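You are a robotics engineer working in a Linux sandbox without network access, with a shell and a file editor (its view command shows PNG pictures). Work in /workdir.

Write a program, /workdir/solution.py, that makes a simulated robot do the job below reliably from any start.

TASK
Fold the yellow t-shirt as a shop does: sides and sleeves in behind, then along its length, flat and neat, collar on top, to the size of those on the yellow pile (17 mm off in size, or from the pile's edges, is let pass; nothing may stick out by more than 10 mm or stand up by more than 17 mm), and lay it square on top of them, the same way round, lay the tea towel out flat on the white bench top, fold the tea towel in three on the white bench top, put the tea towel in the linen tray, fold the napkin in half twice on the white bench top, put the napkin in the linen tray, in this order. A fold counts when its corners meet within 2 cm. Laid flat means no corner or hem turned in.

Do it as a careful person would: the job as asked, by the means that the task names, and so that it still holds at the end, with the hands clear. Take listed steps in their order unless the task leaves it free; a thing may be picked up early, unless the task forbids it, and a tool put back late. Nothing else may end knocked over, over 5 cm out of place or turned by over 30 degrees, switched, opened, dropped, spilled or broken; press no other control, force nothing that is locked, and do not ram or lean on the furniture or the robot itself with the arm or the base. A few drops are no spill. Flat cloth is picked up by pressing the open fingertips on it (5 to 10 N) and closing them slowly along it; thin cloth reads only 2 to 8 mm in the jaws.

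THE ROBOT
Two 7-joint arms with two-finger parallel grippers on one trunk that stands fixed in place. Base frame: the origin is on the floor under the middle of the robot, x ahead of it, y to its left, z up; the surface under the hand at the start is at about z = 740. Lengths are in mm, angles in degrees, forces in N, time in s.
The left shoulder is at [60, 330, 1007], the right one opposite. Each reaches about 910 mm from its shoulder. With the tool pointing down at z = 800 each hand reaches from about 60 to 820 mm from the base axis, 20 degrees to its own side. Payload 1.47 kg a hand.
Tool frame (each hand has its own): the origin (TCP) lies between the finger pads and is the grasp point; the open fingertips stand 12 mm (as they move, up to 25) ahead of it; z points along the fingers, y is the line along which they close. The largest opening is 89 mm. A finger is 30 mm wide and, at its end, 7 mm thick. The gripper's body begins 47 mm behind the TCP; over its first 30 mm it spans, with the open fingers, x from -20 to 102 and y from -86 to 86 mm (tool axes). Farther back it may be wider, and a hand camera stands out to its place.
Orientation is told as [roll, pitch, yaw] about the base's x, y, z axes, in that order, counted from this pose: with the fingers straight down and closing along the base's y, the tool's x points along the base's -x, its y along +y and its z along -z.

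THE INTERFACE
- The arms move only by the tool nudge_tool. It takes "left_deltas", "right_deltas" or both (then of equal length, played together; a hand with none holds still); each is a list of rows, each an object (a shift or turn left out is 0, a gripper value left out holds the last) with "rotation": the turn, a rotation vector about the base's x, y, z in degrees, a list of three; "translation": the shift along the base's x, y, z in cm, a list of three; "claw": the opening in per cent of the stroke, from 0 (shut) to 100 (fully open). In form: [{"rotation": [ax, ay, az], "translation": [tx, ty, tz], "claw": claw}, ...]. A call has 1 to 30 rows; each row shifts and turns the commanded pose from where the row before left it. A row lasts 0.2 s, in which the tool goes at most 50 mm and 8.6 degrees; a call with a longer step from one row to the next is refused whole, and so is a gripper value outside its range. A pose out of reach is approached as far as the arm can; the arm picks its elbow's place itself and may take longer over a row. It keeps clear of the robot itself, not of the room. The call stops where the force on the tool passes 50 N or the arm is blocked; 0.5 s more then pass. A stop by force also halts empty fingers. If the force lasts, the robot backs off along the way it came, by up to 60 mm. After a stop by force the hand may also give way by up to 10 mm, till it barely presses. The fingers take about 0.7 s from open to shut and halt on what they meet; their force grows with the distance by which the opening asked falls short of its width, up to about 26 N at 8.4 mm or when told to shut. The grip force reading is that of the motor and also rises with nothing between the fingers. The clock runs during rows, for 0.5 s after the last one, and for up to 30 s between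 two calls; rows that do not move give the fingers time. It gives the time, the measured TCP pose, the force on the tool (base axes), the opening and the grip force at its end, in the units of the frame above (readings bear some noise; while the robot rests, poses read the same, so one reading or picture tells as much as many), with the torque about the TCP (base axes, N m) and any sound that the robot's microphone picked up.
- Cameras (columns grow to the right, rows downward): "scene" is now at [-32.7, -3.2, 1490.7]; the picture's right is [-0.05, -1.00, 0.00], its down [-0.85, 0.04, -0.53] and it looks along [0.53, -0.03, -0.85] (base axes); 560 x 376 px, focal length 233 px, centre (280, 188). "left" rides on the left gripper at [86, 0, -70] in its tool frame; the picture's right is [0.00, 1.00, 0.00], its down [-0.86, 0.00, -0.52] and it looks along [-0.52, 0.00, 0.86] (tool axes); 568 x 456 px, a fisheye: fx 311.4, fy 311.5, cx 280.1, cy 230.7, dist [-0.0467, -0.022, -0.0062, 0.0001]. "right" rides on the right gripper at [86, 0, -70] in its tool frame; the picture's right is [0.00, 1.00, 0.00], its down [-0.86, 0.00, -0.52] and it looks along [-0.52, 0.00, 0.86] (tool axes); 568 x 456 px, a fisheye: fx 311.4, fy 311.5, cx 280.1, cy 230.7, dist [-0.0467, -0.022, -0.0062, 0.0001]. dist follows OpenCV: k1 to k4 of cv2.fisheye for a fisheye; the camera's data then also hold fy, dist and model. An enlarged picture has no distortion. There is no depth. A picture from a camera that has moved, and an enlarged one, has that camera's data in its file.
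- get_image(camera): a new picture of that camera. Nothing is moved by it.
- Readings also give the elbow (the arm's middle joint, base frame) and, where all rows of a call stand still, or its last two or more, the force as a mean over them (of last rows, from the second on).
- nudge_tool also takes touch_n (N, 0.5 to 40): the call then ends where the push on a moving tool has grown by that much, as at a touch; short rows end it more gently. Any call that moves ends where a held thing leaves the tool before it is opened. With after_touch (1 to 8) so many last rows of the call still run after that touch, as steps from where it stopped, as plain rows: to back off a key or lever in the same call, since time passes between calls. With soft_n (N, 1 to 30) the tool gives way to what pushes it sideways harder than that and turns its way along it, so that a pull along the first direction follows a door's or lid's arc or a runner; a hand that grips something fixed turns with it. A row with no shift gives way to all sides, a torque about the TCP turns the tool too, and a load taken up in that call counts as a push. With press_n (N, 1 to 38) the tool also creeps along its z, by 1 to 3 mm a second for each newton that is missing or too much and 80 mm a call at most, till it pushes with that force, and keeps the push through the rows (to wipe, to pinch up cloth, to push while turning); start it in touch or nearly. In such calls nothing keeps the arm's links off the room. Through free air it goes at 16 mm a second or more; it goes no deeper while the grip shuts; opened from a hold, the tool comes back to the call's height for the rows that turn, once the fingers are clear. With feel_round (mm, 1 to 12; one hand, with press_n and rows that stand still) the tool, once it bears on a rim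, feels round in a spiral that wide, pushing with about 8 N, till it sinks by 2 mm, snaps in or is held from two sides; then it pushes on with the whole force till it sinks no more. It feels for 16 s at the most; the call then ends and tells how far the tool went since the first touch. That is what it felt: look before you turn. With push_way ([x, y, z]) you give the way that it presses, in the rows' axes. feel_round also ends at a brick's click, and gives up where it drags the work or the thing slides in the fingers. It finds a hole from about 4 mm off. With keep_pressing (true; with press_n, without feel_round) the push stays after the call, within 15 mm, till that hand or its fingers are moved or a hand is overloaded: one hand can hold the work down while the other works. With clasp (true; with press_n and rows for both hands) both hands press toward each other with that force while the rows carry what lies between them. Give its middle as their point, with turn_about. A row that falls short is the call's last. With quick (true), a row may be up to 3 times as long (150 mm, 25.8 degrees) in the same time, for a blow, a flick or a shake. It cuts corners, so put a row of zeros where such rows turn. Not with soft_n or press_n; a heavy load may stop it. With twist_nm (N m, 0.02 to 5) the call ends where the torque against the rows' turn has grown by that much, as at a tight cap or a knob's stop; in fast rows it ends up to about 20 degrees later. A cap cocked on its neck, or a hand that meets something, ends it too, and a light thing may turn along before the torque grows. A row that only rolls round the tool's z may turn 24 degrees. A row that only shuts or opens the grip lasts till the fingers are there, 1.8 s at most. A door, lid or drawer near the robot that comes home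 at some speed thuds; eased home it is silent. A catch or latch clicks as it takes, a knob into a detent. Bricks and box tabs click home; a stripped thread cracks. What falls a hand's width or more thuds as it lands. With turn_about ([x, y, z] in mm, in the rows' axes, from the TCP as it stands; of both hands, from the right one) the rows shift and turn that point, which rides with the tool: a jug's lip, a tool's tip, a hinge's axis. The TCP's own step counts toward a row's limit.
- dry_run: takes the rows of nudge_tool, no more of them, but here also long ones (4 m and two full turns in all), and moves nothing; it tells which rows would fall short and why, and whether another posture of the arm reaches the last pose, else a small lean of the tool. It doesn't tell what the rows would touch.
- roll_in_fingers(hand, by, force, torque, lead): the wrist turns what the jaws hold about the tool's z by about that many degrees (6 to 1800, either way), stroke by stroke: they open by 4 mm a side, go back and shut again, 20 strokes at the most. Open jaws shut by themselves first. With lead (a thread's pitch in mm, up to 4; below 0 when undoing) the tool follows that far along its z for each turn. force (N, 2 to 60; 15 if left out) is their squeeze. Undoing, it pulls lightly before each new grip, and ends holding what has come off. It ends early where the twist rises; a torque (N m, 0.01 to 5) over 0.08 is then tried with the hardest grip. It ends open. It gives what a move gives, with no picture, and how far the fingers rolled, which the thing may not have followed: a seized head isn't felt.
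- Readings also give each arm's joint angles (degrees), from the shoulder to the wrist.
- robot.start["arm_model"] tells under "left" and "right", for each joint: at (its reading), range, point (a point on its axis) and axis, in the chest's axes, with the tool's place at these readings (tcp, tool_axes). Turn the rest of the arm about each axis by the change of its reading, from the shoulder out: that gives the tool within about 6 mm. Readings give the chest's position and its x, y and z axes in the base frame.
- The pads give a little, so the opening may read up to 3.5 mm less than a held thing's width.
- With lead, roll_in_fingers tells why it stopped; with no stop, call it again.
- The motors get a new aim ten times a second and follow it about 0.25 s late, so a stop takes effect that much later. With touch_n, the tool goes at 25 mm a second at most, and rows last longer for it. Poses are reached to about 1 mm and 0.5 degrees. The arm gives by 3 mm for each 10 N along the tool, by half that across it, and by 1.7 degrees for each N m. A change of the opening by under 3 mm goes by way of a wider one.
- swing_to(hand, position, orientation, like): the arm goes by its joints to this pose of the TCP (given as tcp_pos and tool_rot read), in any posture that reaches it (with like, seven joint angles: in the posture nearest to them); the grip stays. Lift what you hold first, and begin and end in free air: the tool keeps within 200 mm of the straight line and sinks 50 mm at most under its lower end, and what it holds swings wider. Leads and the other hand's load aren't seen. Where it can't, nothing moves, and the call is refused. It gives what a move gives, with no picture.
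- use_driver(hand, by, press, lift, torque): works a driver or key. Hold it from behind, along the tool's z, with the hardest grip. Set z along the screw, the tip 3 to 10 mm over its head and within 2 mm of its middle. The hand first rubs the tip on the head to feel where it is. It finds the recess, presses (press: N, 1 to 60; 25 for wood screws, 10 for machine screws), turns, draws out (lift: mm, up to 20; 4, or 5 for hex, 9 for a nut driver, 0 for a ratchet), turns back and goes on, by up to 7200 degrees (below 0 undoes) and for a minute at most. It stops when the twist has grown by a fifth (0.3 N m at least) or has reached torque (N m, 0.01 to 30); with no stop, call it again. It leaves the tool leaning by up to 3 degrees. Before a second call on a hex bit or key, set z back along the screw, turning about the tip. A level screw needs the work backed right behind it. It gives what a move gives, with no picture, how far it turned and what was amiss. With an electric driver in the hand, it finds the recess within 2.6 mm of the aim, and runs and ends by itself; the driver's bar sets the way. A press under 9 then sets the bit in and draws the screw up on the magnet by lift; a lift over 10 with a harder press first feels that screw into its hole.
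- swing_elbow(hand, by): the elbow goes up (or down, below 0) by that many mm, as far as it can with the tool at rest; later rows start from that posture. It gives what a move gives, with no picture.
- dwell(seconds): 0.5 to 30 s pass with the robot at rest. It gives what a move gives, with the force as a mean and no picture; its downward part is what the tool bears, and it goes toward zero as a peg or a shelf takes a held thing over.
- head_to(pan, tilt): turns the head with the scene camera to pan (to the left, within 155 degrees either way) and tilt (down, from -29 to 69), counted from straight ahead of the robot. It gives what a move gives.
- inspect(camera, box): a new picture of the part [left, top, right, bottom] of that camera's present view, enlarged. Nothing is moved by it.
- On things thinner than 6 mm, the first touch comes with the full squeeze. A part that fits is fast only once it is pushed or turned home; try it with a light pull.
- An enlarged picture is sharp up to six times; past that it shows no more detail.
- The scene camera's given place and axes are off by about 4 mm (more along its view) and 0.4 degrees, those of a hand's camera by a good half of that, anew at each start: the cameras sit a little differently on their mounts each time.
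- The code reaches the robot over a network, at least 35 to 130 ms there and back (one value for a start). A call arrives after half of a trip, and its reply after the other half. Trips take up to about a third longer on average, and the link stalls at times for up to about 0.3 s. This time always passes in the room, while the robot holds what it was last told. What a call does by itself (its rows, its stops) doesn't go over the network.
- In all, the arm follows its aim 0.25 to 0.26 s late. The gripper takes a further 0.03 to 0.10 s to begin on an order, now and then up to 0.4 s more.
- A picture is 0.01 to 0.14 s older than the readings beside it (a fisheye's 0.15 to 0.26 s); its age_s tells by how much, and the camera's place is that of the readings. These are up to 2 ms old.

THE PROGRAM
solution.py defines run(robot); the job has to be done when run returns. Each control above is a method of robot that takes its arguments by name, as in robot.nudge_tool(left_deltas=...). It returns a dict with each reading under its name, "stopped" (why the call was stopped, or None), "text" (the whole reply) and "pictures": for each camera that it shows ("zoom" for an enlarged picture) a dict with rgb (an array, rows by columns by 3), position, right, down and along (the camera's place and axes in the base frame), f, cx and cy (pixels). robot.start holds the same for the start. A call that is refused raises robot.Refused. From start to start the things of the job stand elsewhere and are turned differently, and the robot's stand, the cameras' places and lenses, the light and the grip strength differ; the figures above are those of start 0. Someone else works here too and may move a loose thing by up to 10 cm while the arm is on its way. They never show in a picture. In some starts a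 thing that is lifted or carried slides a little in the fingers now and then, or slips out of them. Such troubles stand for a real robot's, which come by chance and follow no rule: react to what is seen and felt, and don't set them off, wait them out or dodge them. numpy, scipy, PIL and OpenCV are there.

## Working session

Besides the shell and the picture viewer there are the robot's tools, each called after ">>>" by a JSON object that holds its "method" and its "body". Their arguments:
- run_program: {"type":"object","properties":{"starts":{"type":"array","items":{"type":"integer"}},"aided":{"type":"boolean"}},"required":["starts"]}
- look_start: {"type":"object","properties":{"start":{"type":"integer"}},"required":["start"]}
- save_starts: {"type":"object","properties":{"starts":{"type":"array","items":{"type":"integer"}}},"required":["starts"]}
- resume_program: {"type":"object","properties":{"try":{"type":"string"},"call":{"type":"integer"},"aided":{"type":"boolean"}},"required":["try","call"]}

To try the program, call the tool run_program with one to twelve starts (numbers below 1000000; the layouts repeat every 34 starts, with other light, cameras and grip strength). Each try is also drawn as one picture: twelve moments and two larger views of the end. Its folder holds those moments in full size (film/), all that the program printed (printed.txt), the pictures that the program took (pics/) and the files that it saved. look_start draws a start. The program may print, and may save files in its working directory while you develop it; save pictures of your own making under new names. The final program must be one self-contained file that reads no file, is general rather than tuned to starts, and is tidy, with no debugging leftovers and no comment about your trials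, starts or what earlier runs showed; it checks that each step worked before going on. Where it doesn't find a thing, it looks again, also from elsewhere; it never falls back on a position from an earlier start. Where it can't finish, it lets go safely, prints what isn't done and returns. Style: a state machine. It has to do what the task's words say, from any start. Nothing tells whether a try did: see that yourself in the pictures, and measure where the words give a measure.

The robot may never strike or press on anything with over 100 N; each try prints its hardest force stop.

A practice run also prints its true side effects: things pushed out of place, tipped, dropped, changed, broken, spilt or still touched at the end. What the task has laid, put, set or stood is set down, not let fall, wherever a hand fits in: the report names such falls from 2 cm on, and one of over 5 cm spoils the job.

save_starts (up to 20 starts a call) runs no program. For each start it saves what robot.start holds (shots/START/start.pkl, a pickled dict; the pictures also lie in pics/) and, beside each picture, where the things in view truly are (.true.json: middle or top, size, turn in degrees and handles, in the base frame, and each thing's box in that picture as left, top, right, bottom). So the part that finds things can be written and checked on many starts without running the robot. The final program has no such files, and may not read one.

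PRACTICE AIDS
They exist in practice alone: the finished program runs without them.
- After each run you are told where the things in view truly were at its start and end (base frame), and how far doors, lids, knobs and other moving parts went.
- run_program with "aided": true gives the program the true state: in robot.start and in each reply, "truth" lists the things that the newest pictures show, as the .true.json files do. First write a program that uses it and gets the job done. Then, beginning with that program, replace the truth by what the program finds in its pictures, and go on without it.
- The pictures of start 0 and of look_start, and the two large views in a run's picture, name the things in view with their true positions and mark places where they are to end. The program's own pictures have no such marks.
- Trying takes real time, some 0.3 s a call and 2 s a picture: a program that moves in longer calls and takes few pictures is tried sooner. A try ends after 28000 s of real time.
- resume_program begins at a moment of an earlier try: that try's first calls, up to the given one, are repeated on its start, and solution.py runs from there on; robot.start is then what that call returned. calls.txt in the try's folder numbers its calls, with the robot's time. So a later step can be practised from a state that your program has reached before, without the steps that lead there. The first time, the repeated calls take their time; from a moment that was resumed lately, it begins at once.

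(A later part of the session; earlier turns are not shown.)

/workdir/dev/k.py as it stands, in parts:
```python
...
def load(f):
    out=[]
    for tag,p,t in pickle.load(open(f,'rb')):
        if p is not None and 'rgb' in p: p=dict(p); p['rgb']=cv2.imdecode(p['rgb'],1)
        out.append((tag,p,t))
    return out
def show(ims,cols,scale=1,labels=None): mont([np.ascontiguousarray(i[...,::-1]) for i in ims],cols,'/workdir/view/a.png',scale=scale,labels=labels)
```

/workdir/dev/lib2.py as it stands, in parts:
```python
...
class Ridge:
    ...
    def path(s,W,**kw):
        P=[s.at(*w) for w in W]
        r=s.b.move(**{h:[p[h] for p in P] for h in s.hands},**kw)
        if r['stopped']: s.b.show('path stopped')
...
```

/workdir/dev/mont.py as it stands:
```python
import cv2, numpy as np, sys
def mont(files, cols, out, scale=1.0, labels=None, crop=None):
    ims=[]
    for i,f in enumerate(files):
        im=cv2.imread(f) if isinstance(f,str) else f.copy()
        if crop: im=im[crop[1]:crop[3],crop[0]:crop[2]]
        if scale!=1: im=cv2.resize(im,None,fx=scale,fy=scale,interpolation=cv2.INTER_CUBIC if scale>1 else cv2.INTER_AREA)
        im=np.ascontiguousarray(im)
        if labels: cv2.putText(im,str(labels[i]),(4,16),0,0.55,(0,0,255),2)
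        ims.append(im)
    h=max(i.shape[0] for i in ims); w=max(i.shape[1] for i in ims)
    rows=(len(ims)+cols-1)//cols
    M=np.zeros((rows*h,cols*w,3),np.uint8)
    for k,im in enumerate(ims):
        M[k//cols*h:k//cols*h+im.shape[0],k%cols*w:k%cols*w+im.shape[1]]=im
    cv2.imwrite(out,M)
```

>>> {"method": "run_program", "body": {"starts": [0,1,2,3,4,5,6,7,9,11,12,31], "aided": true}}

```text
start 0: the program ran to its end; ended at 176 s after 103 calls; force stops 0; side effects: none; picture: runs/021_start0/film.png
truly, at the start (base frame, mm): yellow t-shirt middle [456.0, 120.0, 742.0], its own corners (two of the hem, then the upper outer ends) [[225.0, 287.0, 742.0], [225.0, -46.0, 742.0], [571.0, -132.0, 743.0], [571.0, 372.0, 743.0]], the middle of its top edge [659.0, 120.0, 742.0], 100% lying open; tea towel middle [357.0, 483.0, 758.0], its own corners [[300.0, 550.0, 741.0], [388.0, 618.0, 752.0], [407.0, 367.0, 741.0], [280.0, 355.0, 741.0]], 28% lying open; white bench top top [565.0, 120.0, 740.0], turned 90.0 degrees; tray top [602.0, 702.0, 745.0], turned -95.0 degrees; napkin middle [387.0, -344.0, 740.0], its own corners [[219.0, -254.0, 740.0], [298.0, -513.0, 740.0], [555.0, -432.0, 740.0], [478.0, -177.0, 740.0]], 100% lying open; linen tray middle [602.0, 702.0, 755.0], turned -95.0 degrees; folded yellow t-shirt middle [632.0, -317.0, 771.0], turned -88.0 degrees; folded yellow t-shirt middle [637.0, -310.0, 750.0], turned -91.0 degrees
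truly, at the end (base frame, mm): yellow t-shirt middle [621.0, -316.0, 784.0], its own corners (two of the hem, then the upper outer ends) [[705.0, -251.0, 744.0], [714.0, -359.0, 791.0], [684.0, -298.0, 790.0], [661.0, -296.0, 780.0]], the middle of its top edge [730.0, -320.0, 776.0], 28% lying open; tea towel middle [357.0, 483.0, 758.0], its own corners [[300.0, 550.0, 741.0], [388.0, 618.0, 752.0], [407.0, 367.0, 741.0], [280.0, 355.0, 741.0]], 28% lying open; white bench top top [565.0, 120.0, 740.0], turned 90.0 degrees; tray top [602.0, 702.0, 745.0], turned -95.0 degrees; napkin middle [384.0, -341.0, 740.0], its own corners [[216.0, -252.0, 740.0], [296.0, -510.0, 740.0], [549.0, -431.0, 740.0], [475.0, -173.0, 740.0]], 100% lying open; folded yellow t-shirt middle [616.0, -389.0, 771.0], turned -99.0 degrees; folded yellow t-shirt middle [626.0, -365.0, 750.0], turned -101.0 degrees; linen tray middle [602.0, 702.0, 755.0], turned -95.0 degrees

start 1: the program ran to its end; ended at 165 s after 103 calls; force stops 0; side effects: none; picture: runs/021_start1/film.png
truly, at the start (base frame, mm): yellow t-shirt middle [456.0, -30.0, 742.0], its own corners (two of the hem, then the upper outer ends) [[225.0, 137.0, 742.0], [225.0, -196.0, 742.0], [571.0, -282.0, 743.0], [571.0, 223.0, 743.0]], the middle of its top edge [659.0, -30.0, 742.0], 100% lying open; tea towel middle [357.0, 333.0, 758.0], its own corners [[300.0, 400.0, 741.0], [387.0, 468.0, 752.0], [407.0, 217.0, 741.0], [280.0, 205.0, 741.0]], 28% lying open; white bench top top [565.0, -30.0, 740.0], turned 90.0 degrees; tray top [652.0, 369.0, 745.0], turned -4.0 degrees; napkin middle [384.0, -475.0, 740.0], its own corners [[239.0, -351.0, 740.0], [260.0, -620.0, 740.0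], [529.0, -599.0, 740.0], [508.0, -330.0, 740.0]], 100% lying open; linen tray middle [652.0, 369.0, 755.0], turned -4.0 degrees
truly, at the end (base frame, mm): yellow t-shirt middle [753.0, -310.0, 788.0], its own corners (two of the hem, then the upper outer ends) [[731.0, -227.0, 742.0], [857.0, -312.0, 790.0], [772.0, -278.0, 787.0], [768.0, -212.0, 766.0]], the middle of its top edge [851.0, -267.0, 786.0], 30% lying open; tea towel middle [357.0, 333.0, 758.0], its own corners [[300.0, 400.0, 741.0], [387.0, 468.0, 752.0], [407.0, 217.0, 741.0], [280.0, 205.0, 741.0]], 28% lying open; white bench top top [565.0, -30.0, 740.0], turned 90.0 degrees; tray top [652.0, 369.0, 745.0], turned -4.0 degrees; napkin middle [384.0, -475.0, 740.0], its own corners [[239.0, -351.0, 740.0], [260.0, -620.0, 740.0], [529.0, -599.0, 740.0], [508.0, -330.0, 740.0]], 100% lying open; linen tray middle [652.0, 369.0, 755.0], turned -4.0 degrees; folded yellow t-shirt middle [764.0, -346.0, 771.0], turned -73.0 degrees

start 2: the program ran to its end; ended at 175 s after 103 calls; force stops 0; side effects: none; picture: runs/021_start2/film.png
truly, at the start (base frame, mm): yellow t-shirt middle [456.0, 70.0, 742.0], its own corners (two of the hem, then the upper outer ends) [[224.0, 237.0, 742.0], [225.0, -96.0, 742.0], [571.0, -182.0, 743.0], [571.0, 323.0, 743.0]], the middle of its top edge [659.0, 70.0, 742.0], 100% lying open; tea towel middle [357.0, 433.0, 758.0], its own corners [[300.0, 500.0, 741.0], [387.0, 568.0, 752.0], [407.0, 317.0, 741.0], [280.0, 305.0, 741.0]], 28% lying open; white bench top top [565.0, 70.0, 740.0], turned 90.0 degrees; tray top [704.0, 574.0, 745.0], turned -97.0 degrees; napkin middle [363.0, -372.0, 740.0], its own corners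 [[196.0, -280.0, 740.0], [271.0, -539.0, 740.0], [530.0, -464.0, 740.0], [455.0, -205.0, 740.0]], 100% lying open; linen tray middle [704.0, 574.0, 755.0], turned -97.0 degrees; folded yellow t-shirt middle [754.0, -271.0, 771.0], turned -101.0 degrees; folded yellow t-shirt middle [761.0, -266.0, 750.0], turned -104.0 degrees
truly, at the end (base frame, mm): yellow t-shirt middle [740.0, -240.0, 785.0], its own corners (two of the hem, then the upper outer ends) [[828.0, -164.0, 742.0], [819.0, -263.0, 795.0], [791.0, -233.0, 788.0], [800.0, -121.0, 743.0]], the middle of its top edge [843.0, -268.0, 793.0], 31% lying open; tea towel middle [357.0, 433.0, 758.0], its own corners [[300.0, 500.0, 741.0], [387.0, 568.0, 752.0], [407.0, 317.0, 741.0], [280.0, 305.0, 741.0]], 28% lying open; white bench top top [565.0, 70.0, 740.0], turned 90.0 degrees; tray top [704.0, 574.0, 745.0], turned -97.0 degrees; napkin middle [363.0, -372.0, 740.0], its own corners [[196.0, -280.0, 740.0], [271.0, -539.0, 740.0], [530.0, -464.0, 740.0], [455.0, -205.0, 740.0]], 100% lying open; linen tray middle [704.0, 574.0, 755.0], turned -97.0 degrees; folded yellow t-shirt middle [748.0, -283.0, 771.0], turned -105.0 degrees

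start 3: the program ran to its end; ended at 159 s after 92 calls; force stops 0; side effects: none; picture: runs/021_start3/film.png
truly, at the start (base frame, mm): yellow t-shirt middle [456.0, 20.0, 742.0], its own corners (two of the hem, then the upper outer ends) [[224.0, 187.0, 742.0], [225.0, -146.0, 742.0], [571.0, -232.0, 743.0], [571.0, 273.0, 743.0]], the middle of its top edge [659.0, 20.0, 742.0], 100% lying open; tea towel middle [357.0, 383.0, 758.0], its own corners [[300.0, 450.0, 741.0], [387.0, 518.0, 752.0], [407.0, 267.0, 741.0], [280.0, 255.0, 741.0]], 28% lying open; white bench top top [565.0, 20.0, 740.0], turned 90.0 degrees; tray top [746.0, 478.0, 745.0], turned 84.0 degrees; napkin middle [367.0, -411.0, 740.0], its own corners [[239.0, -269.0, 740.0], [226.0, -539.0, 740.0], [495.0, -552.0, 740.0], [509.0, -283.0, 740.0]], 100% lying open; folded yellow t-shirt middle [645.0, -354.0, 771.0], turned -90.0 degrees; folded yellow t-shirt middle [651.0, -348.0, 750.0], turned -93.0 degrees
truly, at the end (base frame, mm): yellow t-shirt middle [639.0, -346.0, 792.0], its own corners (two of the hem, then the upper outer ends) [[735.0, -240.0, 763.0], [732.0, -414.0, 786.0], [700.0, -375.0, 788.0], [689.0, -347.0, 787.0]], the middle of its top edge [755.0, -332.0, 784.0], 32% lying open; tea towel middle [357.0, 383.0, 758.0], its own corners [[300.0, 450.0, 741.0], [387.0, 518.0, 752.0], [407.0, 267.0, 741.0], [280.0, 255.0, 741.0]], 28% lying open; white bench top top [565.0, 20.0, 740.0], turned 90.0 degrees; tray top [746.0, 478.0, 745.0], turned 84.0 degrees; napkin middle [367.0, -411.0, 740.0], its own corners [[239.0, -269.0, 740.0], [226.0, -539.0, 740.0], [495.0, -552.0, 740.0], [509.0, -283.0, 740.0]], 100% lying open; folded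 yellow t-shirt middle [645.0, -354.0, 771.0], turned -91.0 degrees; folded yellow t-shirt middle [651.0, -348.0, 750.0], turned -93.0 degrees; linen tray middle [746.0, 478.0, 755.0], turned 84.0 degrees

start 4: the program ran to its end; ended at 178 s after 104 calls; force stops 0; side effects: none; picture: runs/021_start4/film.png
truly, at the start (base frame, mm): yellow t-shirt middle [506.0, -30.0, 742.0], its own corners (two of the hem, then the upper outer ends) [[275.0, 137.0, 742.0], [275.0, -196.0, 742.0], [621.0, -282.0, 743.0], [621.0, 223.0, 743.0]], the middle of its top edge [709.0, -30.0, 742.0], 100% lying open; tea towel middle [407.0, 333.0, 758.0], its own corners [[350.0, 400.0, 741.0], [437.0, 468.0, 752.0], [457.0, 217.0, 741.0], [330.0, 205.0, 741.0]], 28% lying open; white bench top top [615.0, -30.0, 740.0], turned 90.0 degrees; tray top [683.0, 450.0, 745.0], turned -74.0 degrees; napkin middle [413.0, -451.0, 740.0], its own corners [[283.0, -311.0, 740.0], [273.0, -581.0, 740.0], [543.0, -591.0, 740.0], [553.0, -321.0, 740.0]], 100% lying open; folded yellow t-shirt middle [828.0, -337.0, 771.0], turned -99.0 degrees; folded yellow t-shirt middle [834.0, -332.0, 750.0], turned -101.0 degrees
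truly, at the end (base frame, mm): yellow t-shirt middle [799.0, -322.0, 789.0], its own corners (two of the hem, then the upper outer ends) [[838.0, -205.0, 741.0], [882.0, -350.0, 792.0], [841.0, -295.0, 788.0], [858.0, -245.0, 770.0]], the middle of its top edge [913.0, -339.0, 783.0], 32% lying open; tea towel middle [407.0, 333.0, 758.0], its own corners [[350.0, 400.0, 741.0], [437.0, 468.0, 752.0], [457.0, 217.0, 741.0], [330.0, 205.0, 741.0]], 28% lying open; white bench top top [615.0, -30.0, 740.0], turned 90.0 degrees; tray top [683.0, 450.0, 745.0], turned -74.0 degrees; napkin middle [413.0, -451.0, 740.0], its own corners [[283.0, -311.0, 740.0], [273.0, -581.0, 740.0], [543.0, -591.0, 740.0], [553.0, -321.0, 740.0]], 100% lying open; linen tray middle [683.0, 450.0, 755.0], turned -74.0 degrees

start 5: the program ran to its end; ended at 174 s after 92 calls; force stops 0; side effects: none; picture: runs/021_start5/film.png
truly, at the start (base frame, mm): yellow t-shirt middle [456.0, 20.0, 742.0], its own corners (two of the hem, then the upper outer ends) [[224.0, 187.0, 742.0], [225.0, -146.0, 742.0], [571.0, -232.0, 743.0], [571.0, 273.0, 743.0]], the middle of its top edge [659.0, 20.0, 742.0], 100% lying open; tea towel middle [357.0, 383.0, 758.0], its own corners [[300.0, 450.0, 741.0], [387.0, 518.0, 752.0], [407.0, 267.0, 741.0], [280.0, 255.0, 741.0]], 28% lying open; white bench top top [565.0, 20.0, 740.0], turned 90.0 degrees; tray top [640.0, 499.0, 745.0], turned 96.0 degrees; napkin middle [375.0, -413.0, 740.0], its own corners [[243.0, -275.0, 740.0], [238.0, -545.0, 740.0], [508.0, -550.0, 740.0], [513.0, -280.0, 740.0]], 100% lying open; linen tray middle [640.0, 499.0, 755.0], turned 96.0 degrees; folded yellow t-shirt middle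 [794.0, -233.0, 771.0], turned -95.0 degrees
truly, at the end (base frame, mm): yellow t-shirt middle [770.0, -210.0, 792.0], its own corners (two of the hem, then the upper outer ends) [[765.0, -121.0, 742.0], [861.0, -233.0, 797.0], [825.0, -194.0, 788.0], [720.0, -84.0, 741.0]], the middle of its top edge [868.0, -238.0, 783.0], 28% lying open; tea towel middle [357.0, 383.0, 758.0], its own corners [[300.0, 450.0, 741.0], [387.0, 518.0, 752.0], [407.0, 267.0, 741.0], [280.0, 255.0, 741.0]], 28% lying open; white bench top top [565.0, 20.0, 740.0], turned 90.0 degrees; tray top [640.0, 499.0, 745.0], turned 96.0 degrees; napkin middle [375.0, -413.0, 740.0], its own corners [[243.0, -275.0, 740.0], [238.0, -545.0, 740.0], [508.0, -550.0, 740.0], [513.0, -280.0, 740.0]], 100% lying open; linen tray middle [640.0, 499.0, 755.0], turned 96.0 degrees

start 6: the program ran to its end; ended at 170 s after 92 calls; force stops 0; side effects: none; picture: runs/021_start6/film.png
truly, at the start (base frame, mm): yellow t-shirt middle [506.0, -30.0, 742.0], its own corners (two of the hem, then the upper outer ends) [[275.0, 137.0, 742.0], [275.0, -196.0, 742.0], [621.0, -282.0, 743.0], [621.0, 223.0, 743.0]], the middle of its top edge [709.0, -30.0, 742.0], 100% lying open; tea towel middle [407.0, 333.0, 758.0], its own corners [[350.0, 400.0, 741.0], [437.0, 468.0, 752.0], [457.0, 217.0, 741.0], [330.0, 205.0, 741.0]], 28% lying open; white bench top top [615.0, -30.0, 740.0], turned 90.0 degrees; tray top [765.0, 442.0, 745.0], turned 61.0 degrees; napkin middle [425.0, -462.0, 740.0], its own corners [[277.0, -341.0, 740.0], [305.0, -610.0, 740.0], [573.0, -582.0, 740.0], [546.0, -314.0, 740.0]], 100% lying open
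truly, at the end (base frame, mm): yellow t-shirt middle [805.0, -374.0, 788.0], its own corners (two of the hem, then the upper outer ends) [[824.0, -279.0, 742.0], [884.0, -412.0, 789.0], [834.0, -379.0, 801.0], [852.0, -262.0, 741.0]], the middle of its top edge [909.0, -358.0, 775.0], 30% lying open; tea towel middle [407.0, 333.0, 758.0], its own corners [[350.0, 400.0, 741.0], [437.0, 468.0, 752.0], [457.0, 217.0, 741.0], [330.0, 205.0, 741.0]], 28% lying open; white bench top top [615.0, -30.0, 740.0], turned 90.0 degrees; tray top [765.0, 442.0, 745.0], turned 61.0 degrees; napkin middle [425.0, -462.0, 740.0], its own corners [[277.0, -341.0, 740.0], [305.0, -610.0, 740.0], [573.0, -582.0, 740.0], [546.0, -314.0, 740.0]], 100% lying open; linen tray middle [765.0, 442.0, 755.0], turned 61.0 degrees; folded yellow t-shirt middle [801.0, -438.0, 771.0], turned -86.0 degrees

start 7: the program ran to its end; ended at 99 s after 55 calls; force stops 0; side effects: none; picture: runs/021_start7/film.png
truly, at the start (base frame, mm): yellow t-shirt middle [456.0, 70.0, 742.0], its own corners (two of the hem, then the upper outer ends) [[225.0, 237.0, 742.0], [225.0, -96.0, 742.0], [571.0, -182.0, 743.0], [571.0, 322.0, 743.0]], the middle of its top edge [659.0, 70.0, 742.0], 100% lying open; tea towel middle [357.0, 433.0, 758.0], its own corners [[300.0, 500.0, 741.0], [388.0, 568.0, 752.0], [407.0, 317.0, 741.0], [280.0, 305.0, 741.0]], 28% lying open; white bench top top [565.0, 70.0, 740.0], turned 90.0 degrees; tray top [726.0, 598.0, 745.0], turned 84.0 degrees; napkin middle [359.0, -361.0, 740.0], its own corners [[248.0, -206.0, 740.0], [204.0, -472.0, 740.0], [470.0, -516.0, 740.0], [514.0, -250.0, 740.0]], 100% lying open
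truly, at the end (base frame, mm): yellow t-shirt middle [460.0, 80.0, 748.0], its own corners (two of the hem, then the upper outer ends) [[228.0, 111.0, 742.0], [235.0, 38.0, 742.0], [575.0, 105.0, 746.0], [551.0, 75.0, 741.0]], the middle of its top edge [656.0, 84.0, 742.0], 54% lying open; tea towel middle [357.0, 433.0, 758.0], its own corners [[300.0, 500.0, 741.0], [388.0, 568.0, 752.0], [407.0, 317.0, 741.0], [280.0, 305.0, 741.0]], 28% lying open; white bench top top [565.0, 70.0, 740.0], turned 90.0 degrees; napkin middle [359.0, -361.0, 740.0], its own corners [[248.0, -206.0, 740.0], [204.0, -472.0, 740.0], [470.0, -516.0, 740.0], [514.0, -250.0, 740.0]], 100% lying open; folded yellow t-shirt middle [639.0, -356.0, 771.0], turned -81.0 degrees; folded yellow t-shirt middle [644.0, -349.0, 750.0], turned -84.0 degrees

start 9: the program ran to its end; ended at 177 s after 103 calls; force stops 0; side effects: none; picture: runs/021_start9/film.png
truly, at the start (base frame, mm): yellow t-shirt middle [456.0, 70.0, 742.0], its own corners (two of the hem, then the upper outer ends) [[224.0, 237.0, 742.0], [225.0, -96.0, 742.0], [571.0, -182.0, 743.0], [571.0, 323.0, 743.0]], the middle of its top edge [659.0, 70.0, 742.0], 100% lying open; tea towel middle [357.0, 433.0, 758.0], its own corners [[300.0, 500.0, 741.0], [387.0, 568.0, 752.0], [407.0, 317.0, 741.0], [280.0, 305.0, 741.0]], 28% lying open; white bench top top [565.0, 70.0, 740.0], turned 90.0 degrees; tray top [742.0, 691.0, 745.0], turned 101.0 degrees; napkin middle [345.0, -375.0, 740.0], its own corners [[186.0, -269.0, 740.0], [239.0, -534.0, 740.0], [504.0, -481.0, 740.0], [451.0, -216.0, 740.0]], 100% lying open
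truly, at the end (base frame, mm): yellow t-shirt middle [746.0, -288.0, 786.0], its own corners (two of the hem, then the upper outer ends) [[790.0, -224.0, 741.0], [803.0, -360.0, 792.0], [797.0, -304.0, 797.0], [821.0, -223.0, 741.0]], the middle of its top edge [830.0, -305.0, 783.0], 30% lying open; tea towel middle [357.0, 433.0, 758.0], its own corners [[300.0, 500.0, 741.0], [387.0, 568.0, 752.0], [407.0, 317.0, 741.0], [280.0, 305.0, 741.0]], 28% lying open; white bench top top [565.0, 70.0, 740.0], turned 90.0 degrees; tray top [742.0, 691.0, 745.0], turned 101.0 degrees; napkin middle [345.0, -375.0, 740.0], its own corners [[186.0, -269.0, 740.0], [239.0, -534.0, 740.0], [504.0, -481.0, 740.0], [451.0, -216.0, 740.0]], 100% lying open; folded yellow t-shirt middle [740.0, -347.0, 771.0], turned -127.0 degrees; linen tray middle [742.0, 691.0, 755.0], turned 101.0 degrees; folded yellow t-shirt middle [761.0, -321.0, 750.0], turned -123.0 degrees

start 11: the program ran to its end; ended at 169 s after 103 calls; force stops 0; side effects: none; picture: runs/021_start11/film.png
truly, at the start (base frame, mm): yellow t-shirt middle [456.0, -30.0, 742.0], its own corners (two of the hem, then the upper outer ends) [[225.0, 137.0, 742.0], [225.0, -196.0, 742.0], [571.0, -282.0, 743.0], [571.0, 222.0, 743.0]], the middle of its top edge [659.0, -30.0, 742.0], 100% lying open; tea towel middle [357.0, 333.0, 758.0], its own corners [[300.0, 400.0, 741.0], [388.0, 468.0, 752.0], [407.0, 217.0, 741.0], [280.0, 205.0, 741.0]], 28% lying open; white bench top top [565.0, -30.0, 740.0], turned 90.0 degrees; tray top [565.0, 643.0, 745.0], turned -8.0 degrees; napkin middle [386.0, -473.0, 740.0], its own corners [[256.0, -333.0, 740.0], [246.0, -603.0, 740.0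], [516.0, -613.0, 740.0], [526.0, -343.0, 740.0]], 100% lying open
truly, at the end (base frame, mm): yellow t-shirt middle [688.0, -429.0, 793.0], its own corners (two of the hem, then the upper outer ends) [[772.0, -367.0, 791.0], [784.0, -503.0, 792.0], [751.0, -435.0, 787.0], [751.0, -402.0, 786.0]], the middle of its top edge [791.0, -432.0, 783.0], 30% lying open; tea towel middle [357.0, 333.0, 758.0], its own corners [[300.0, 400.0, 741.0], [388.0, 468.0, 752.0], [407.0, 217.0, 741.0], [280.0, 205.0, 741.0]], 28% lying open; white bench top top [565.0, -30.0, 740.0], turned 90.0 degrees; tray top [565.0, 643.0, 745.0], turned -8.0 degrees; napkin middle [386.0, -473.0, 740.0], its own corners [[256.0, -333.0, 740.0], [246.0, -603.0, 740.0], [516.0, -613.0, 740.0], [526.0, -343.0, 740.0]], 100% lying open; linen tray middle [565.0, 643.0, 755.0], turned -8.0 degrees; folded yellow t-shirt middle [688.0, -433.0, 771.0], turned -94.0 degrees; folded yellow t-shirt middle [698.0, -425.0, 750.0], turned -95.0 degrees

start 12: the program ran to its end; ended at 176 s after 103 calls; force stops 0; side effects: none; picture: runs/021_start12/film.png
truly, at the start (base frame, mm): yellow t-shirt middle [456.0, 70.0, 742.0], its own corners (two of the hem, then the upper outer ends) [[224.0, 237.0, 742.0], [225.0, -96.0, 742.0], [571.0, -182.0, 743.0], [571.0, 323.0, 743.0]], the middle of its top edge [659.0, 70.0, 742.0], 100% lying open; tea towel middle [357.0, 433.0, 758.0], its own corners [[300.0, 500.0, 741.0], [387.0, 568.0, 752.0], [407.0, 317.0, 741.0], [280.0, 305.0, 741.0]], 28% lying open; white bench top top [565.0, 70.0, 740.0], turned 90.0 degrees; tray top [727.0, 635.0, 745.0], turned -5.0 degrees; napkin middle [365.0, -383.0, 740.0],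 its own corners [[220.0, -259.0, 740.0], [241.0, -528.0, 740.0], [510.0, -507.0, 740.0], [489.0, -238.0, 740.0]], 100% lying open; folded yellow t-shirt middle [730.0, -322.0, 771.0], turned -56.0 degrees; linen tray middle [727.0, 635.0, 755.0], turned -5.0 degrees; folded yellow t-shirt middle [731.0, -314.0, 750.0], turned -59.0 degrees
truly, at the end (base frame, mm): yellow t-shirt middle [716.0, -332.0, 792.0], its own corners (two of the hem, then the upper outer ends) [[746.0, -228.0, 791.0], [820.0, -320.0, 795.0], [759.0, -290.0, 790.0], [743.0, -290.0, 786.0]], the middle of its top edge [805.0, -263.0, 783.0], 31% lying open; tea towel middle [357.0, 433.0, 758.0], its own corners [[300.0, 500.0, 741.0], [387.0, 568.0, 752.0], [407.0, 317.0, 741.0], [280.0, 305.0, 741.0]], 28% lying open; white bench top top [565.0, 70.0, 740.0], turned 90.0 degrees; tray top [727.0, 635.0, 745.0], turned -5.0 degrees; napkin middle [365.0, -383.0, 740.0], its own corners [[220.0, -259.0, 740.0], [241.0, -528.0, 740.0], [510.0, -507.0, 740.0], [489.0, -238.0, 740.0]], 100% lying open; folded yellow t-shirt middle [730.0, -332.0, 771.0], turned -58.0 degrees; linen tray middle [727.0, 635.0, 755.0], turned -5.0 degrees; folded yellow t-shirt middle [731.0, -314.0, 750.0], turned -59.0 degrees

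start 31: the program ran to its end; ended at 157 s after 75 calls; force stops 0; side effects: none; picture: runs/021_start31/film.png
truly, at the start (base frame, mm): yellow t-shirt middle [556.0, 70.0, 742.0], its own corners (two of the hem, then the upper outer ends) [[324.0, 237.0, 742.0], [325.0, -96.0, 742.0], [671.0, -182.0, 743.0], [671.0, 323.0, 743.0]], the middle of its top edge [759.0, 70.0, 742.0], 100% lying open; tea towel middle [457.0, 433.0, 758.0], its own corners [[400.0, 500.0, 741.0], [487.0, 568.0, 752.0], [507.0, 317.0, 741.0], [380.0, 305.0, 741.0]], 28% lying open; white bench top top [665.0, 70.0, 740.0], turned 90.0 degrees; tray top [713.0, 528.0, 745.0], turned -99.0 degrees; napkin middle [474.0, -366.0, 740.0], its own corners [[374.0, -203.0, 740.0], [311.0, -466.0, 740.0], [574.0, -529.0, 740.0], [637.0, -266.0, 740.0]], 100% lying open; linen tray middle [713.0, 528.0, 755.0], turned -99.0 degrees
truly, at the end (base frame, mm): yellow t-shirt middle [744.0, -226.0, 772.0], its own corners (two of the hem, then the upper outer ends) [[763.0, -97.0, 748.0], [840.0, -246.0, 795.0], [787.0, -196.0, 787.0], [782.0, -122.0, 758.0]], the middle of its top edge [830.0, -190.0, 786.0], 26% lying open; tea towel middle [457.0, 433.0, 758.0], its own corners [[400.0, 500.0, 741.0], [487.0, 568.0, 752.0], [507.0, 317.0, 741.0], [380.0, 305.0, 741.0]], 28% lying open; white bench top top [665.0, 70.0, 740.0], turned 90.0 degrees; tray top [713.0, 528.0, 745.0], turned -99.0 degrees; napkin middle [474.0, -366.0, 740.0], its own corners [[374.0, -203.0, 740.0], [311.0, -466.0, 740.0], [574.0, -529.0, 740.0], [637.0, -266.0, 740.0]], 100% lying open; folded yellow t-shirt middle [883.0, -244.0, 771.0], turned -82.0 degrees; folded yellow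 t-shirt middle [886.0, -219.0, 750.0], turned -89.0 degrees; linen tray middle [713.0, 528.0, 755.0], turned -99.0 degrees
```

```bash
cd /workdir && for s in 0 1 2 3 4 5 6 7 9 11 12 31; do echo "== $s"; cat runs/021_start$s/log.txt; done; cat dev/k.py
```

```text
== 0
L 0 {}
front 187.0 flat (448,119) 0.1deg 448x330 [[225.0, 287.0, 742.0], [225.0, -46.0, 742.0]]
  pinch [47/182] l3.5 r3.6
 one [61/401] (445,118) -1.4deg 443x251
  pinch [75/508] l3.9 r3.9
 two [89/725] (445,143) 3.1deg 439x181 (443,139) 0.4deg 439x189 [array([-85.,  92.]), array([-96.,  86.]), array([-105.,   83.])]
 pile (632,-315) 2.3deg 217x180 start (array([ 687.3, -188.4]), 54.40531150095689) end (array([ 547.4, -396.5]), 8.28979229927063)
  pinch [115/865] l7.0 r8.1
  on0 [149/1315] print off [  8.3 -16. ] -1.4 true [[-106, -106], [83, -130], [84, 95], [-97, 46]] top 35.0
  on1 [160/1434] print off [ 4.9 -3.8] -0.6 true [[-102, 58], [-111, -95], [78, -122], [83, 101]] top 28.0
  on2 [172/1512] print off [ 2.8 -1. ] -1.5 true [[-105, 65], [-115, -91], [73, -122], [83, 102]] top 29.0
end [175/1520]
== 1
L 1 {'TOW_BEND': 0, 'RUB_FORCE': 3.5}
front 189.0 flat (451,-30) 0.0deg 449x331 [[225.0, 137.0, 742.0], [225.0, -196.0, 742.0]]
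  pinch [44/219] l4.0 r3.5
 one [58/490] (457,-31) 0.3deg 445x258
  pinch [72/613] l4.0 r3.6
 two [87/894] (454,-7) 1.3deg 439x202 (454,-8) 1.1deg 439x204 [array([-100.,  101.]), array([-102.,  101.]), array([-100.,   98.])]
 pile (771,-314) 21.7deg 219x182 start (array([ 794.2, -183.9]), 84.40531150095688) end (array([ 718.5, -418.5]), 27.683401107788086)
  pinch [109/1023] l7.0 r7.7
  on0 [140/1376] print off [ 15.6 -24.3] -10.7 true [[-5, 118], [-106, -112], [89, -120], [56, 132]] top 43.0
  on1 [151/1461] print off [-2.5  5.5] 7.3 true [[-48, 132], [-98, -116], [90, -81], [12, 159]] top 39.0
  on2 [162/1519] print off [-0.1 -0.1] 2.1 true [[-42, 133], [-99, -116], [89, -85], [17, 155]] top 37.0
end [165/1527]
== 2
L 2 {'FOLD_OPENING': 46}
front 191.0 flat (449,70) 0.1deg 444x331 [[224.0, 237.0, 742.0], [225.0, -96.0, 742.0]]
  pinch [46/194] l3.9 r4.3
 one [60/432] (452,71) 1.3deg 441x261
  pinch [78/606] l5.5 r4.2
 two [92/877] (450,96) 4.6deg 436x186 (447,88) 1.3deg 439x191 [array([-89.,  96.]), array([-103.,   86.]), array([-109.,   79.])]
 pile (753,-270) -9.9deg 216x179 start (array([774. , -69.6]), 94.40531150095688) end (array([ 623.3, -331.3]), -3.949859619140625)
  pinch [114/1008] l6.5 r7.0
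  on0 [148/1408] print off [ -5.6 -54. ] -15.9 true [[-126, -115], [63, -135], [78, 100], [-46, 113]] top 36.0
  on1 [160/1475] print off [ 1.5 -0.9] 2.9 true [[-95, -100], [90, -88], [59, 147], [-61, 125]] top 30.0
  on2 [172/1520] print off [-0.1  0.3] -0.3 true [[-100, -95], [84, -89], [59, 148], [-61, 127]] top 30.0
end [175/1528]
== 3
L 3 {'TOW_BEND': 100, 'FOLD_ROLL': 45}
front 187.0 flat (448,20) 0.1deg 448x331 [[224.0, 187.0, 742.0], [225.0, -146.0, 742.0]]
  pinch [46/188] l3.8 r4.1
 one [59/393] (452,17) 0.1deg 445x258
  pinch [73/474] l3.5 r2.4
 two [87/676] (449,44) 2.2deg 438x190 (445,37) 0.5deg 439x199 [array([-91.,  96.]), array([-106.,   91.]), array([-108.,   87.])]
 pile (647,-353) -0.7deg 218x183 start (array([ 723.3, -238.6]), 54.40531150095689) end (array([ 558.2, -429.6]), 5.341835021972656)
  pinch [112/808] l8.3 r4.5
  on0 [144/1148] print off [  9.6 -23.1] -3.5 true [[-102, -117], [88, -115], [93, 107], [-93, 77]] top 40.0
  on1 [156/1230] print off [ 3.2 -1. ] 1.3 true [[-107, 83], [-97, -114], [80, -114], [87, 114]] top 42.0
end [159/1240]
== 4
L 4 {'FOLD_GRIP': 76, 'RUB_FORCE': 3.5}
front 229.0 flat (498,-30) -0.1deg 448x332 [[275.0, 137.0, 742.0], [275.0, -196.0, 742.0]]
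  pinch [44/176] l4.0 r3.1
 one [59/425] (500,-30) 1.1deg 446x260
  pinch [77/685] l3.7 r5.5
 two [90/895] (496,-6) 3.5deg 438x189 (495,-11) 1.1deg 441x194 [array([-90.,  97.]), array([-102.,   89.]), array([-106.,   85.])]
 pile (827,-335) -8.4deg 221x184 start (array([767.3, -79.5]), 91.34019174590992) end (array([ 669. , -407.2]), -2.35687255859375)
  pinch [114/1032] l7.1 r7.1
  on0 [151/1471] print off [-51.2 -35. ] -4.6 true [[-156, -114], [36, -128], [20, 120], [-129, 61]] top 44.0
  on1 [163/1539] print off [-6.5 -1.8] 10.6 true [[-116, 70], [-106, -119], [88, -88], [10, 148]] top 32.0
  on2 [174/1589] print off [-7.  -2.5] 9.1 true [[-116, 70], [-106, -118], [92, -81], [9, 149]] top 32.0
end [178/1599]
== 5
L 5 {'TOW_BEND': 0, 'TOW_HEIGHT': 100}
front 187.0 flat (448,18) -0.1deg 447x331 [[224.0, 187.0, 742.0], [225.0, -146.0, 742.0]]
  pinch [53/268] l5.1 r3.9
 one [65/490] (446,15) -2.0deg 444x250
  pinch [83/678] l4.3 r2.6
 two [97/822] (442,39) 1.5deg 438x183 (440,34) 0.6deg 438x194 [array([-90.,  92.]), array([-96.,  91.]), array([-102.,   90.])]
 pile (793,-230) -4.9deg 215x179 start (array([761.8, -48.6]), 94.40531150095688) end (array([ 659.4, -299.4]), 1.0797958374023438)
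  pinch [125/1021] l7.8 r8.5
  STOP [131/1102] pile nudge_tool stopped in row 1 (left hand): the arm was blocked (hand on the other arm); the commanded pose is now the measured one
  on0 [158/1381] print off [-25.7 -51.8] -13.7 true [[-149, -101], [43, -122], [81, 13], [-96, 140]] top 47.0
  on1 [170/1472] print off [ 3.5 -0.5] 1.1 true [[-104, -89], [87, -91], [56, 95], [-96, 140]] top 41.0
end [173/1482]
== 6
L 6 {'FOLD_OPENING': 72, 'RUB_FORCE': 1.2}
front 231.0 flat (499,-32) -0.1deg 443x330 [[275.0, 137.0, 742.0], [275.0, -196.0, 742.0]]
  pinch [49/261] l5.9 r3.2
 one [64/495] (502,-36) 0.2deg 442x258
  pinch [78/594] l2.5 r3.9
 two [91/701] (502,-12) 2.3deg 435x190 (497,-18) 0.5deg 436x201 [array([-94.,  98.]), array([-104.,   90.]), array([-109.,   89.])]
 pile (809,-400) 9.2deg 220x182 start (array([ 809. , -201.2]), 84.40531150095688) end (array([ 715.4, -490.3]), 15.196429252624512)
  pinch [121/913] l8.8 r4.8
  on0 [155/1266] print off [-27.6 -14.4] -4.7 true [[-133, -98], [70, -81], [61, 122], [25, 160]] top 39.0
  on1 [166/1333] print off [-2.9  0. ] -0.4 true [[-9, 137], [-114, -98], [83, -74], [46, 178]] top 33.0
end [170/1345]
== 7
L 7 {'FOLD_GRIP': 55, 'RUB_FORCE': 5}
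front 187.0 flat (446,69) -0.0deg 445x330 [[225.0, 237.0, 742.0], [225.0, -96.0, 742.0]]
  pinch [43/172] l3.3 r4.2
 one [58/414] (450,67) 1.2deg 444x259
  pinch [76/559] l3.1 r3.2
 two [89/708] (446,85) 3.6deg 435x183 (444,81) 2.2deg 436x190 [array([-87.,  93.]), array([-98.,  90.]), array([-100.,   86.])]
 pile (640,-357) 9.1deg 220x182 start (array([ 693.5, -222.3]), 59.93141717813755) end (array([ 562.1, -434.4]), 15.120461463928219)
== 9
L 9 {'TOW_HEIGHT': 60, 'FOLD_ROLL': 20}
front 189.0 flat (448,70) -0.0deg 446x331 [[224.0, 237.0, 742.0], [225.0, -96.0, 742.0]]
  pinch [49/245] l6.1 r5.6
 one [63/462] (451,67) 0.3deg 443x259
  pinch [82/635] l6.0 r3.3
 two [95/805] (448,87) 0.4deg 437x194 (447,88) 0.4deg 437x203 [array([-96., 101.]), array([-98.,  93.]), array([-96.,  91.])]
 pile (766,-290) -23.0deg 218x183 start (array([ 821.6, -154.1]), 94.40531150095688) end (array([ 595.7, -327.7]), -17.002510070800767)
  pinch [118/947] l6.5 r7.1
  on0 [151/1334] print off [-53.6 -34.2] -6.4 true [[-160, -128], [23, -143], [-5, 129], [-82, 87]] top 42.0
  on1 [162/1413] print off [-6.7 -1.7] 7.0 true [[-115, -115], [77, -107], [77, 38], [-18, 139]] top 38.0
  on2 [174/1475] print off [-6.  -1.8] 6.2 true [[-116, -115], [77, -108], [77, 38], [-18, 141]] top 38.0
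end [177/1485]
== 11
L 11 {'FOLD_OPENING': 46, 'FOLD_GRIP': 76, 'TOW_BEND': 100}
front 187.0 flat (449,-30) 0.3deg 448x331 [[225.0, 137.0, 742.0], [225.0, -196.0, 742.0]]
  pinch [48/253] l5.9 r5.2
 one [62/484] (450,-34) -1.1deg 445x250
  pinch [75/587] l2.9 r3.4
 two [88/789] (448,-8) 3.1deg 437x186 (446,-15) 1.7deg 436x201 [array([-90.,  93.]), array([-100.,   91.]), array([-108.,   90.])]
 pile (689,-430) -1.9deg 220x183 start (array([ 763., -296.]), 61.34019174590991) end (array([ 600. , -512.7]), 4.107292175292969)
  pinch [114/1002] l8.2 r6.0
  on0 [144/1340] print off [ 20.4 -17.1] -4.3 true [[-92, -103], [91, -126], [102, 113], [-65, 83]] top 44.0
  on1 [155/1426] print off [ 5.6 -3.9] 0.3 true [[-77, 86], [-96, -102], [86, -117], [75, 133]] top 45.0
  on2 [165/1487] print off [ 5.5 -3.9] -0.7 true [[-96, -101], [85, -117], [74, 133], [-77, 87]] top 45.0
end [169/1498]
== 12
L 12 {'FOLD_ROLL': 45, 'RUB_FORCE': 3.5}
front 187.0 flat (447,69) 0.1deg 444x330 [[224.0, 237.0, 742.0], [225.0, -96.0, 742.0]]
  pinch [44/173] l3.2 r4.2
 one [56/394] (445,67) -1.8deg 440x251
  pinch [80/635] l4.7 r4.6
 two [95/872] (444,89) -1.8deg 436x191 (442,91) -0.8deg 436x195 [array([-95.,  94.]), array([-96.,  98.]), array([-92., 100.])]
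 pile (730,-325) 33.9deg 217x180 start (array([ 736.5, -181.3]), 64.40531150095688) end (array([ 700.7, -437.6]), 39.90271377563477)
  pinch [118/996] l7.4 r8.0
  on0 [150/1419] print off [ 4.  -7.4] 4.3 true [[-121, 70], [-103, -110], [95, -96], [66, 121]] top 34.0
  on1 [162/1492] print off [ 2.3 -4.3] -0.7 true [[-121, 72], [-103, -108], [82, -107], [66, 122]] top 33.0
  on2 [173/1547] print off [ 1.3 -2.9] 0.5 true [[-122, 73], [-102, -108], [82, -105], [65, 123]] top 33.0
end [176/1556]
== 31
L 31 {}
front 275.0 flat (547,71) 0.4deg 446x330 [[324.0, 237.0, 742.0], [325.0, -96.0, 742.0]]
  pinch [49/271] l4.0 r2.6
 one [61/437] (545,73) -0.5deg 444x255
  pinch [80/599] l5.0 r3.2
 two [92/770] (542,99) 3.6deg 436x190 (540,93) -0.5deg 441x192 [array([-89., 101.]), array([-101.,   86.]), array([-109.,   76.])]
 pile (880,-225) 5.0deg 223x183 start (array([775.8,  -2.6]), 94.40531150095688) end (array([ 679.7, -310.1]), 11.046760082244873)
  pinch [121/969] l7.0 r7.6
EXC [157/1387] Failed('the t-shirt does not lie face up on the pile') ['File "solution.py", line 714, in guarded', 'File "solution.py", line 735, in shirt', 'File "solution.py", line 717, in stereo']
import pickle,cv2,numpy as np,glob,sys
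sys.path.insert(0,'/workdir/dev'); sys.path.insert(0,'/workdir/src')
from mont import mont
def load(f):
    out=[]
    for tag,p,t in pickle.load(open(f,'rb')):
        if p is not None and 'rgb' in p: p=dict(p); p['rgb']=cv2.imdecode(p['rgb'],1)
        out.append((tag,p,t))
    return out
def show(ims,cols,scale=1,labels=None): mont([np.ascontiguousarray(i[...,::-1]) for i in ims],cols,'/workdir/view/a.png',scale=scale,labels=labels)
```

```bash
cd /workdir && mkdir -p keep/r21 && for s in 0 1 2 3 4 5 6 7 9 11 12 31; do cp runs/021_start$s/keep.pkl keep/r21/$s.pkl; done; cat > dev/w.py <<'E'
import sys; sys.path.insert(0,'/workdir/dev')
from k import *
# usage: w.py dir cols scale tags [starts]
d,cols,scale,tags=sys.argv[1],int(sys.argv[2]),float(sys.argv[3]),sys.argv[4].split(',')
import os,re
fs=sorted(glob.glob(f'/workdir/keep/{d}/*.pkl'),key=lambda f:int(os.path.basename(f)[:-4]))
if len(sys.argv)>5: fs=[f'/workdir/keep/{d}/{s}.pkl' for s in sys.argv[5:]]
ims=[];labs=[]
for f in fs:
    K=load(f)
    for t in tags:
        m=[(tag,p) for tag,p,_ in K if p is not None and re.fullmatch(t,tag)]
        if m:
            im=m[-1][1]['rgb']; h,w=im.shape[:2]; s=min(480/w,400/h); im=cv2.resize(im,None,fx=s,fy=s,interpolation=cv2.INTER_AREA)
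            c=np.zeros((400,480,3),np.uint8); c[:im.shape[0],:im.shape[1]]=im[:400,:480]
        else: c=np.zeros((400,480,3),np.uint8)
        ims.append(c); labs.append(os.path.basename(f)[:-4]+' '+(m[-1][0] if m else t))
show(ims,cols,scale,labs)
E
python3 dev/w.py r21 4 0.9 'on\d:rz'
```

```text
(no output)
```

View /workdir/view/a.png

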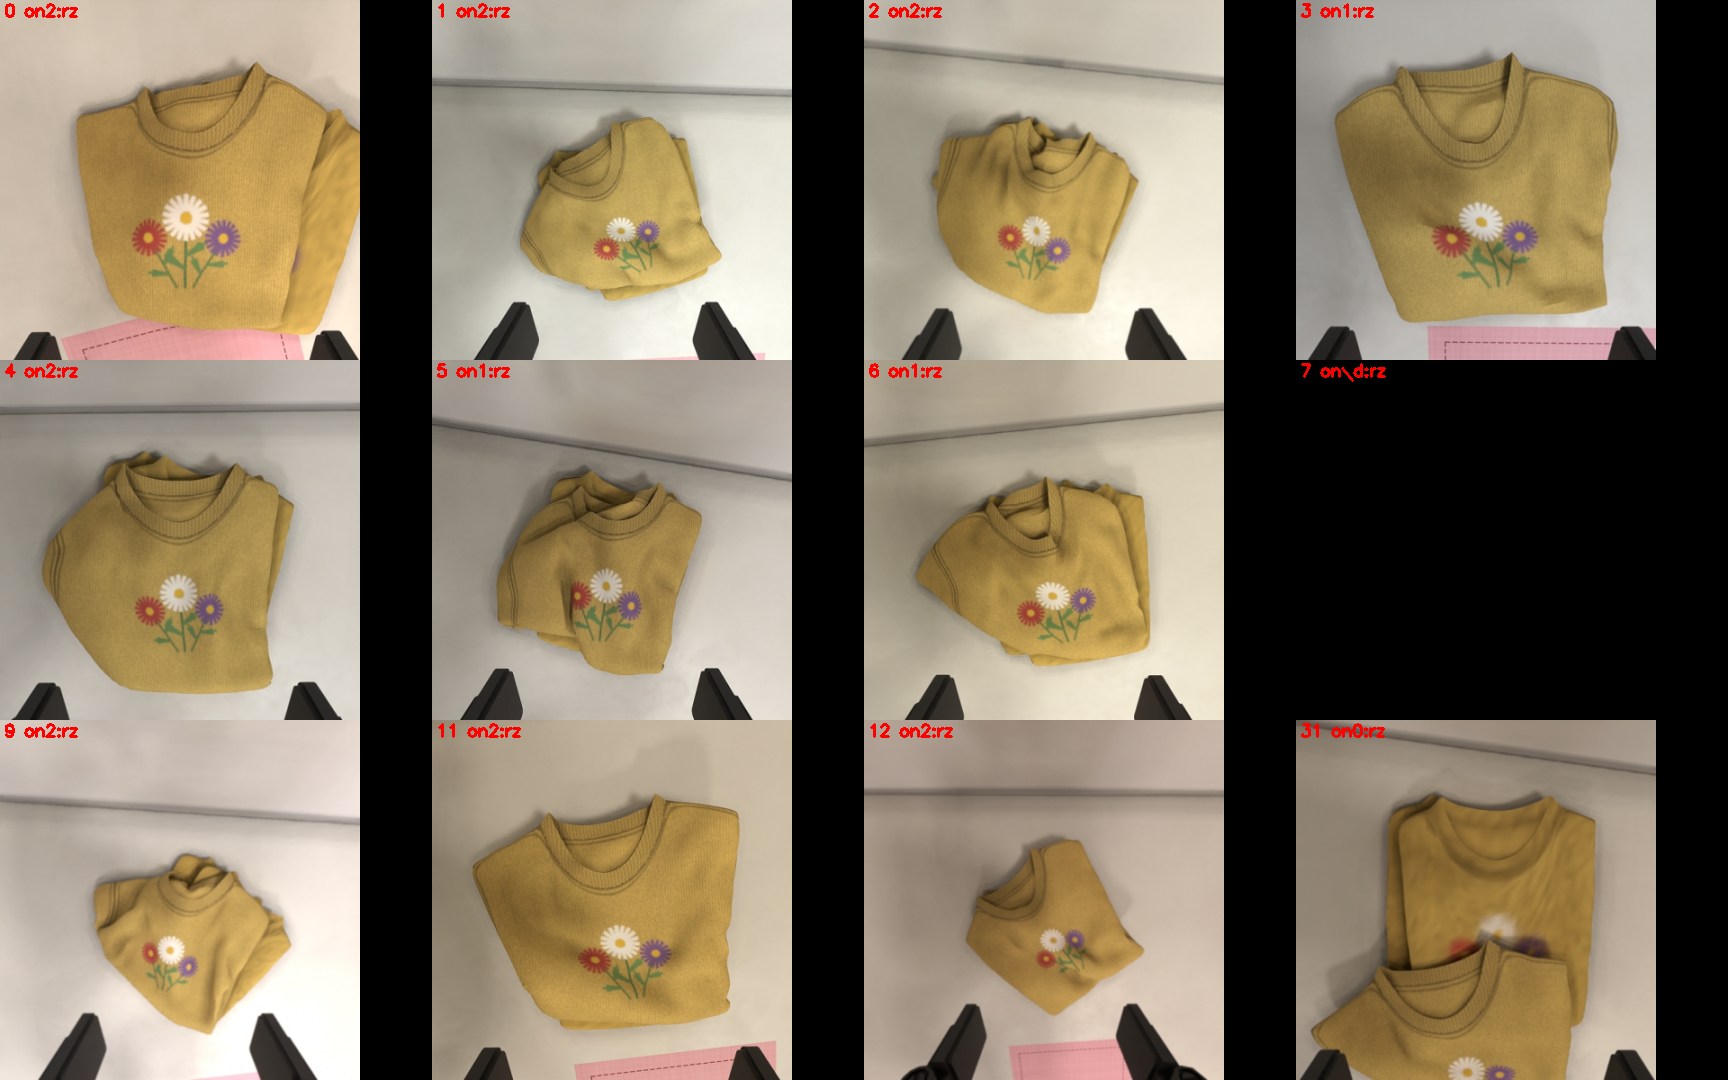

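```bash
cd /workdir && python3 dev/w.py r21 6 0.66 'two:sz,laid:sz,on0:rz'
```

```text
(no output)
```

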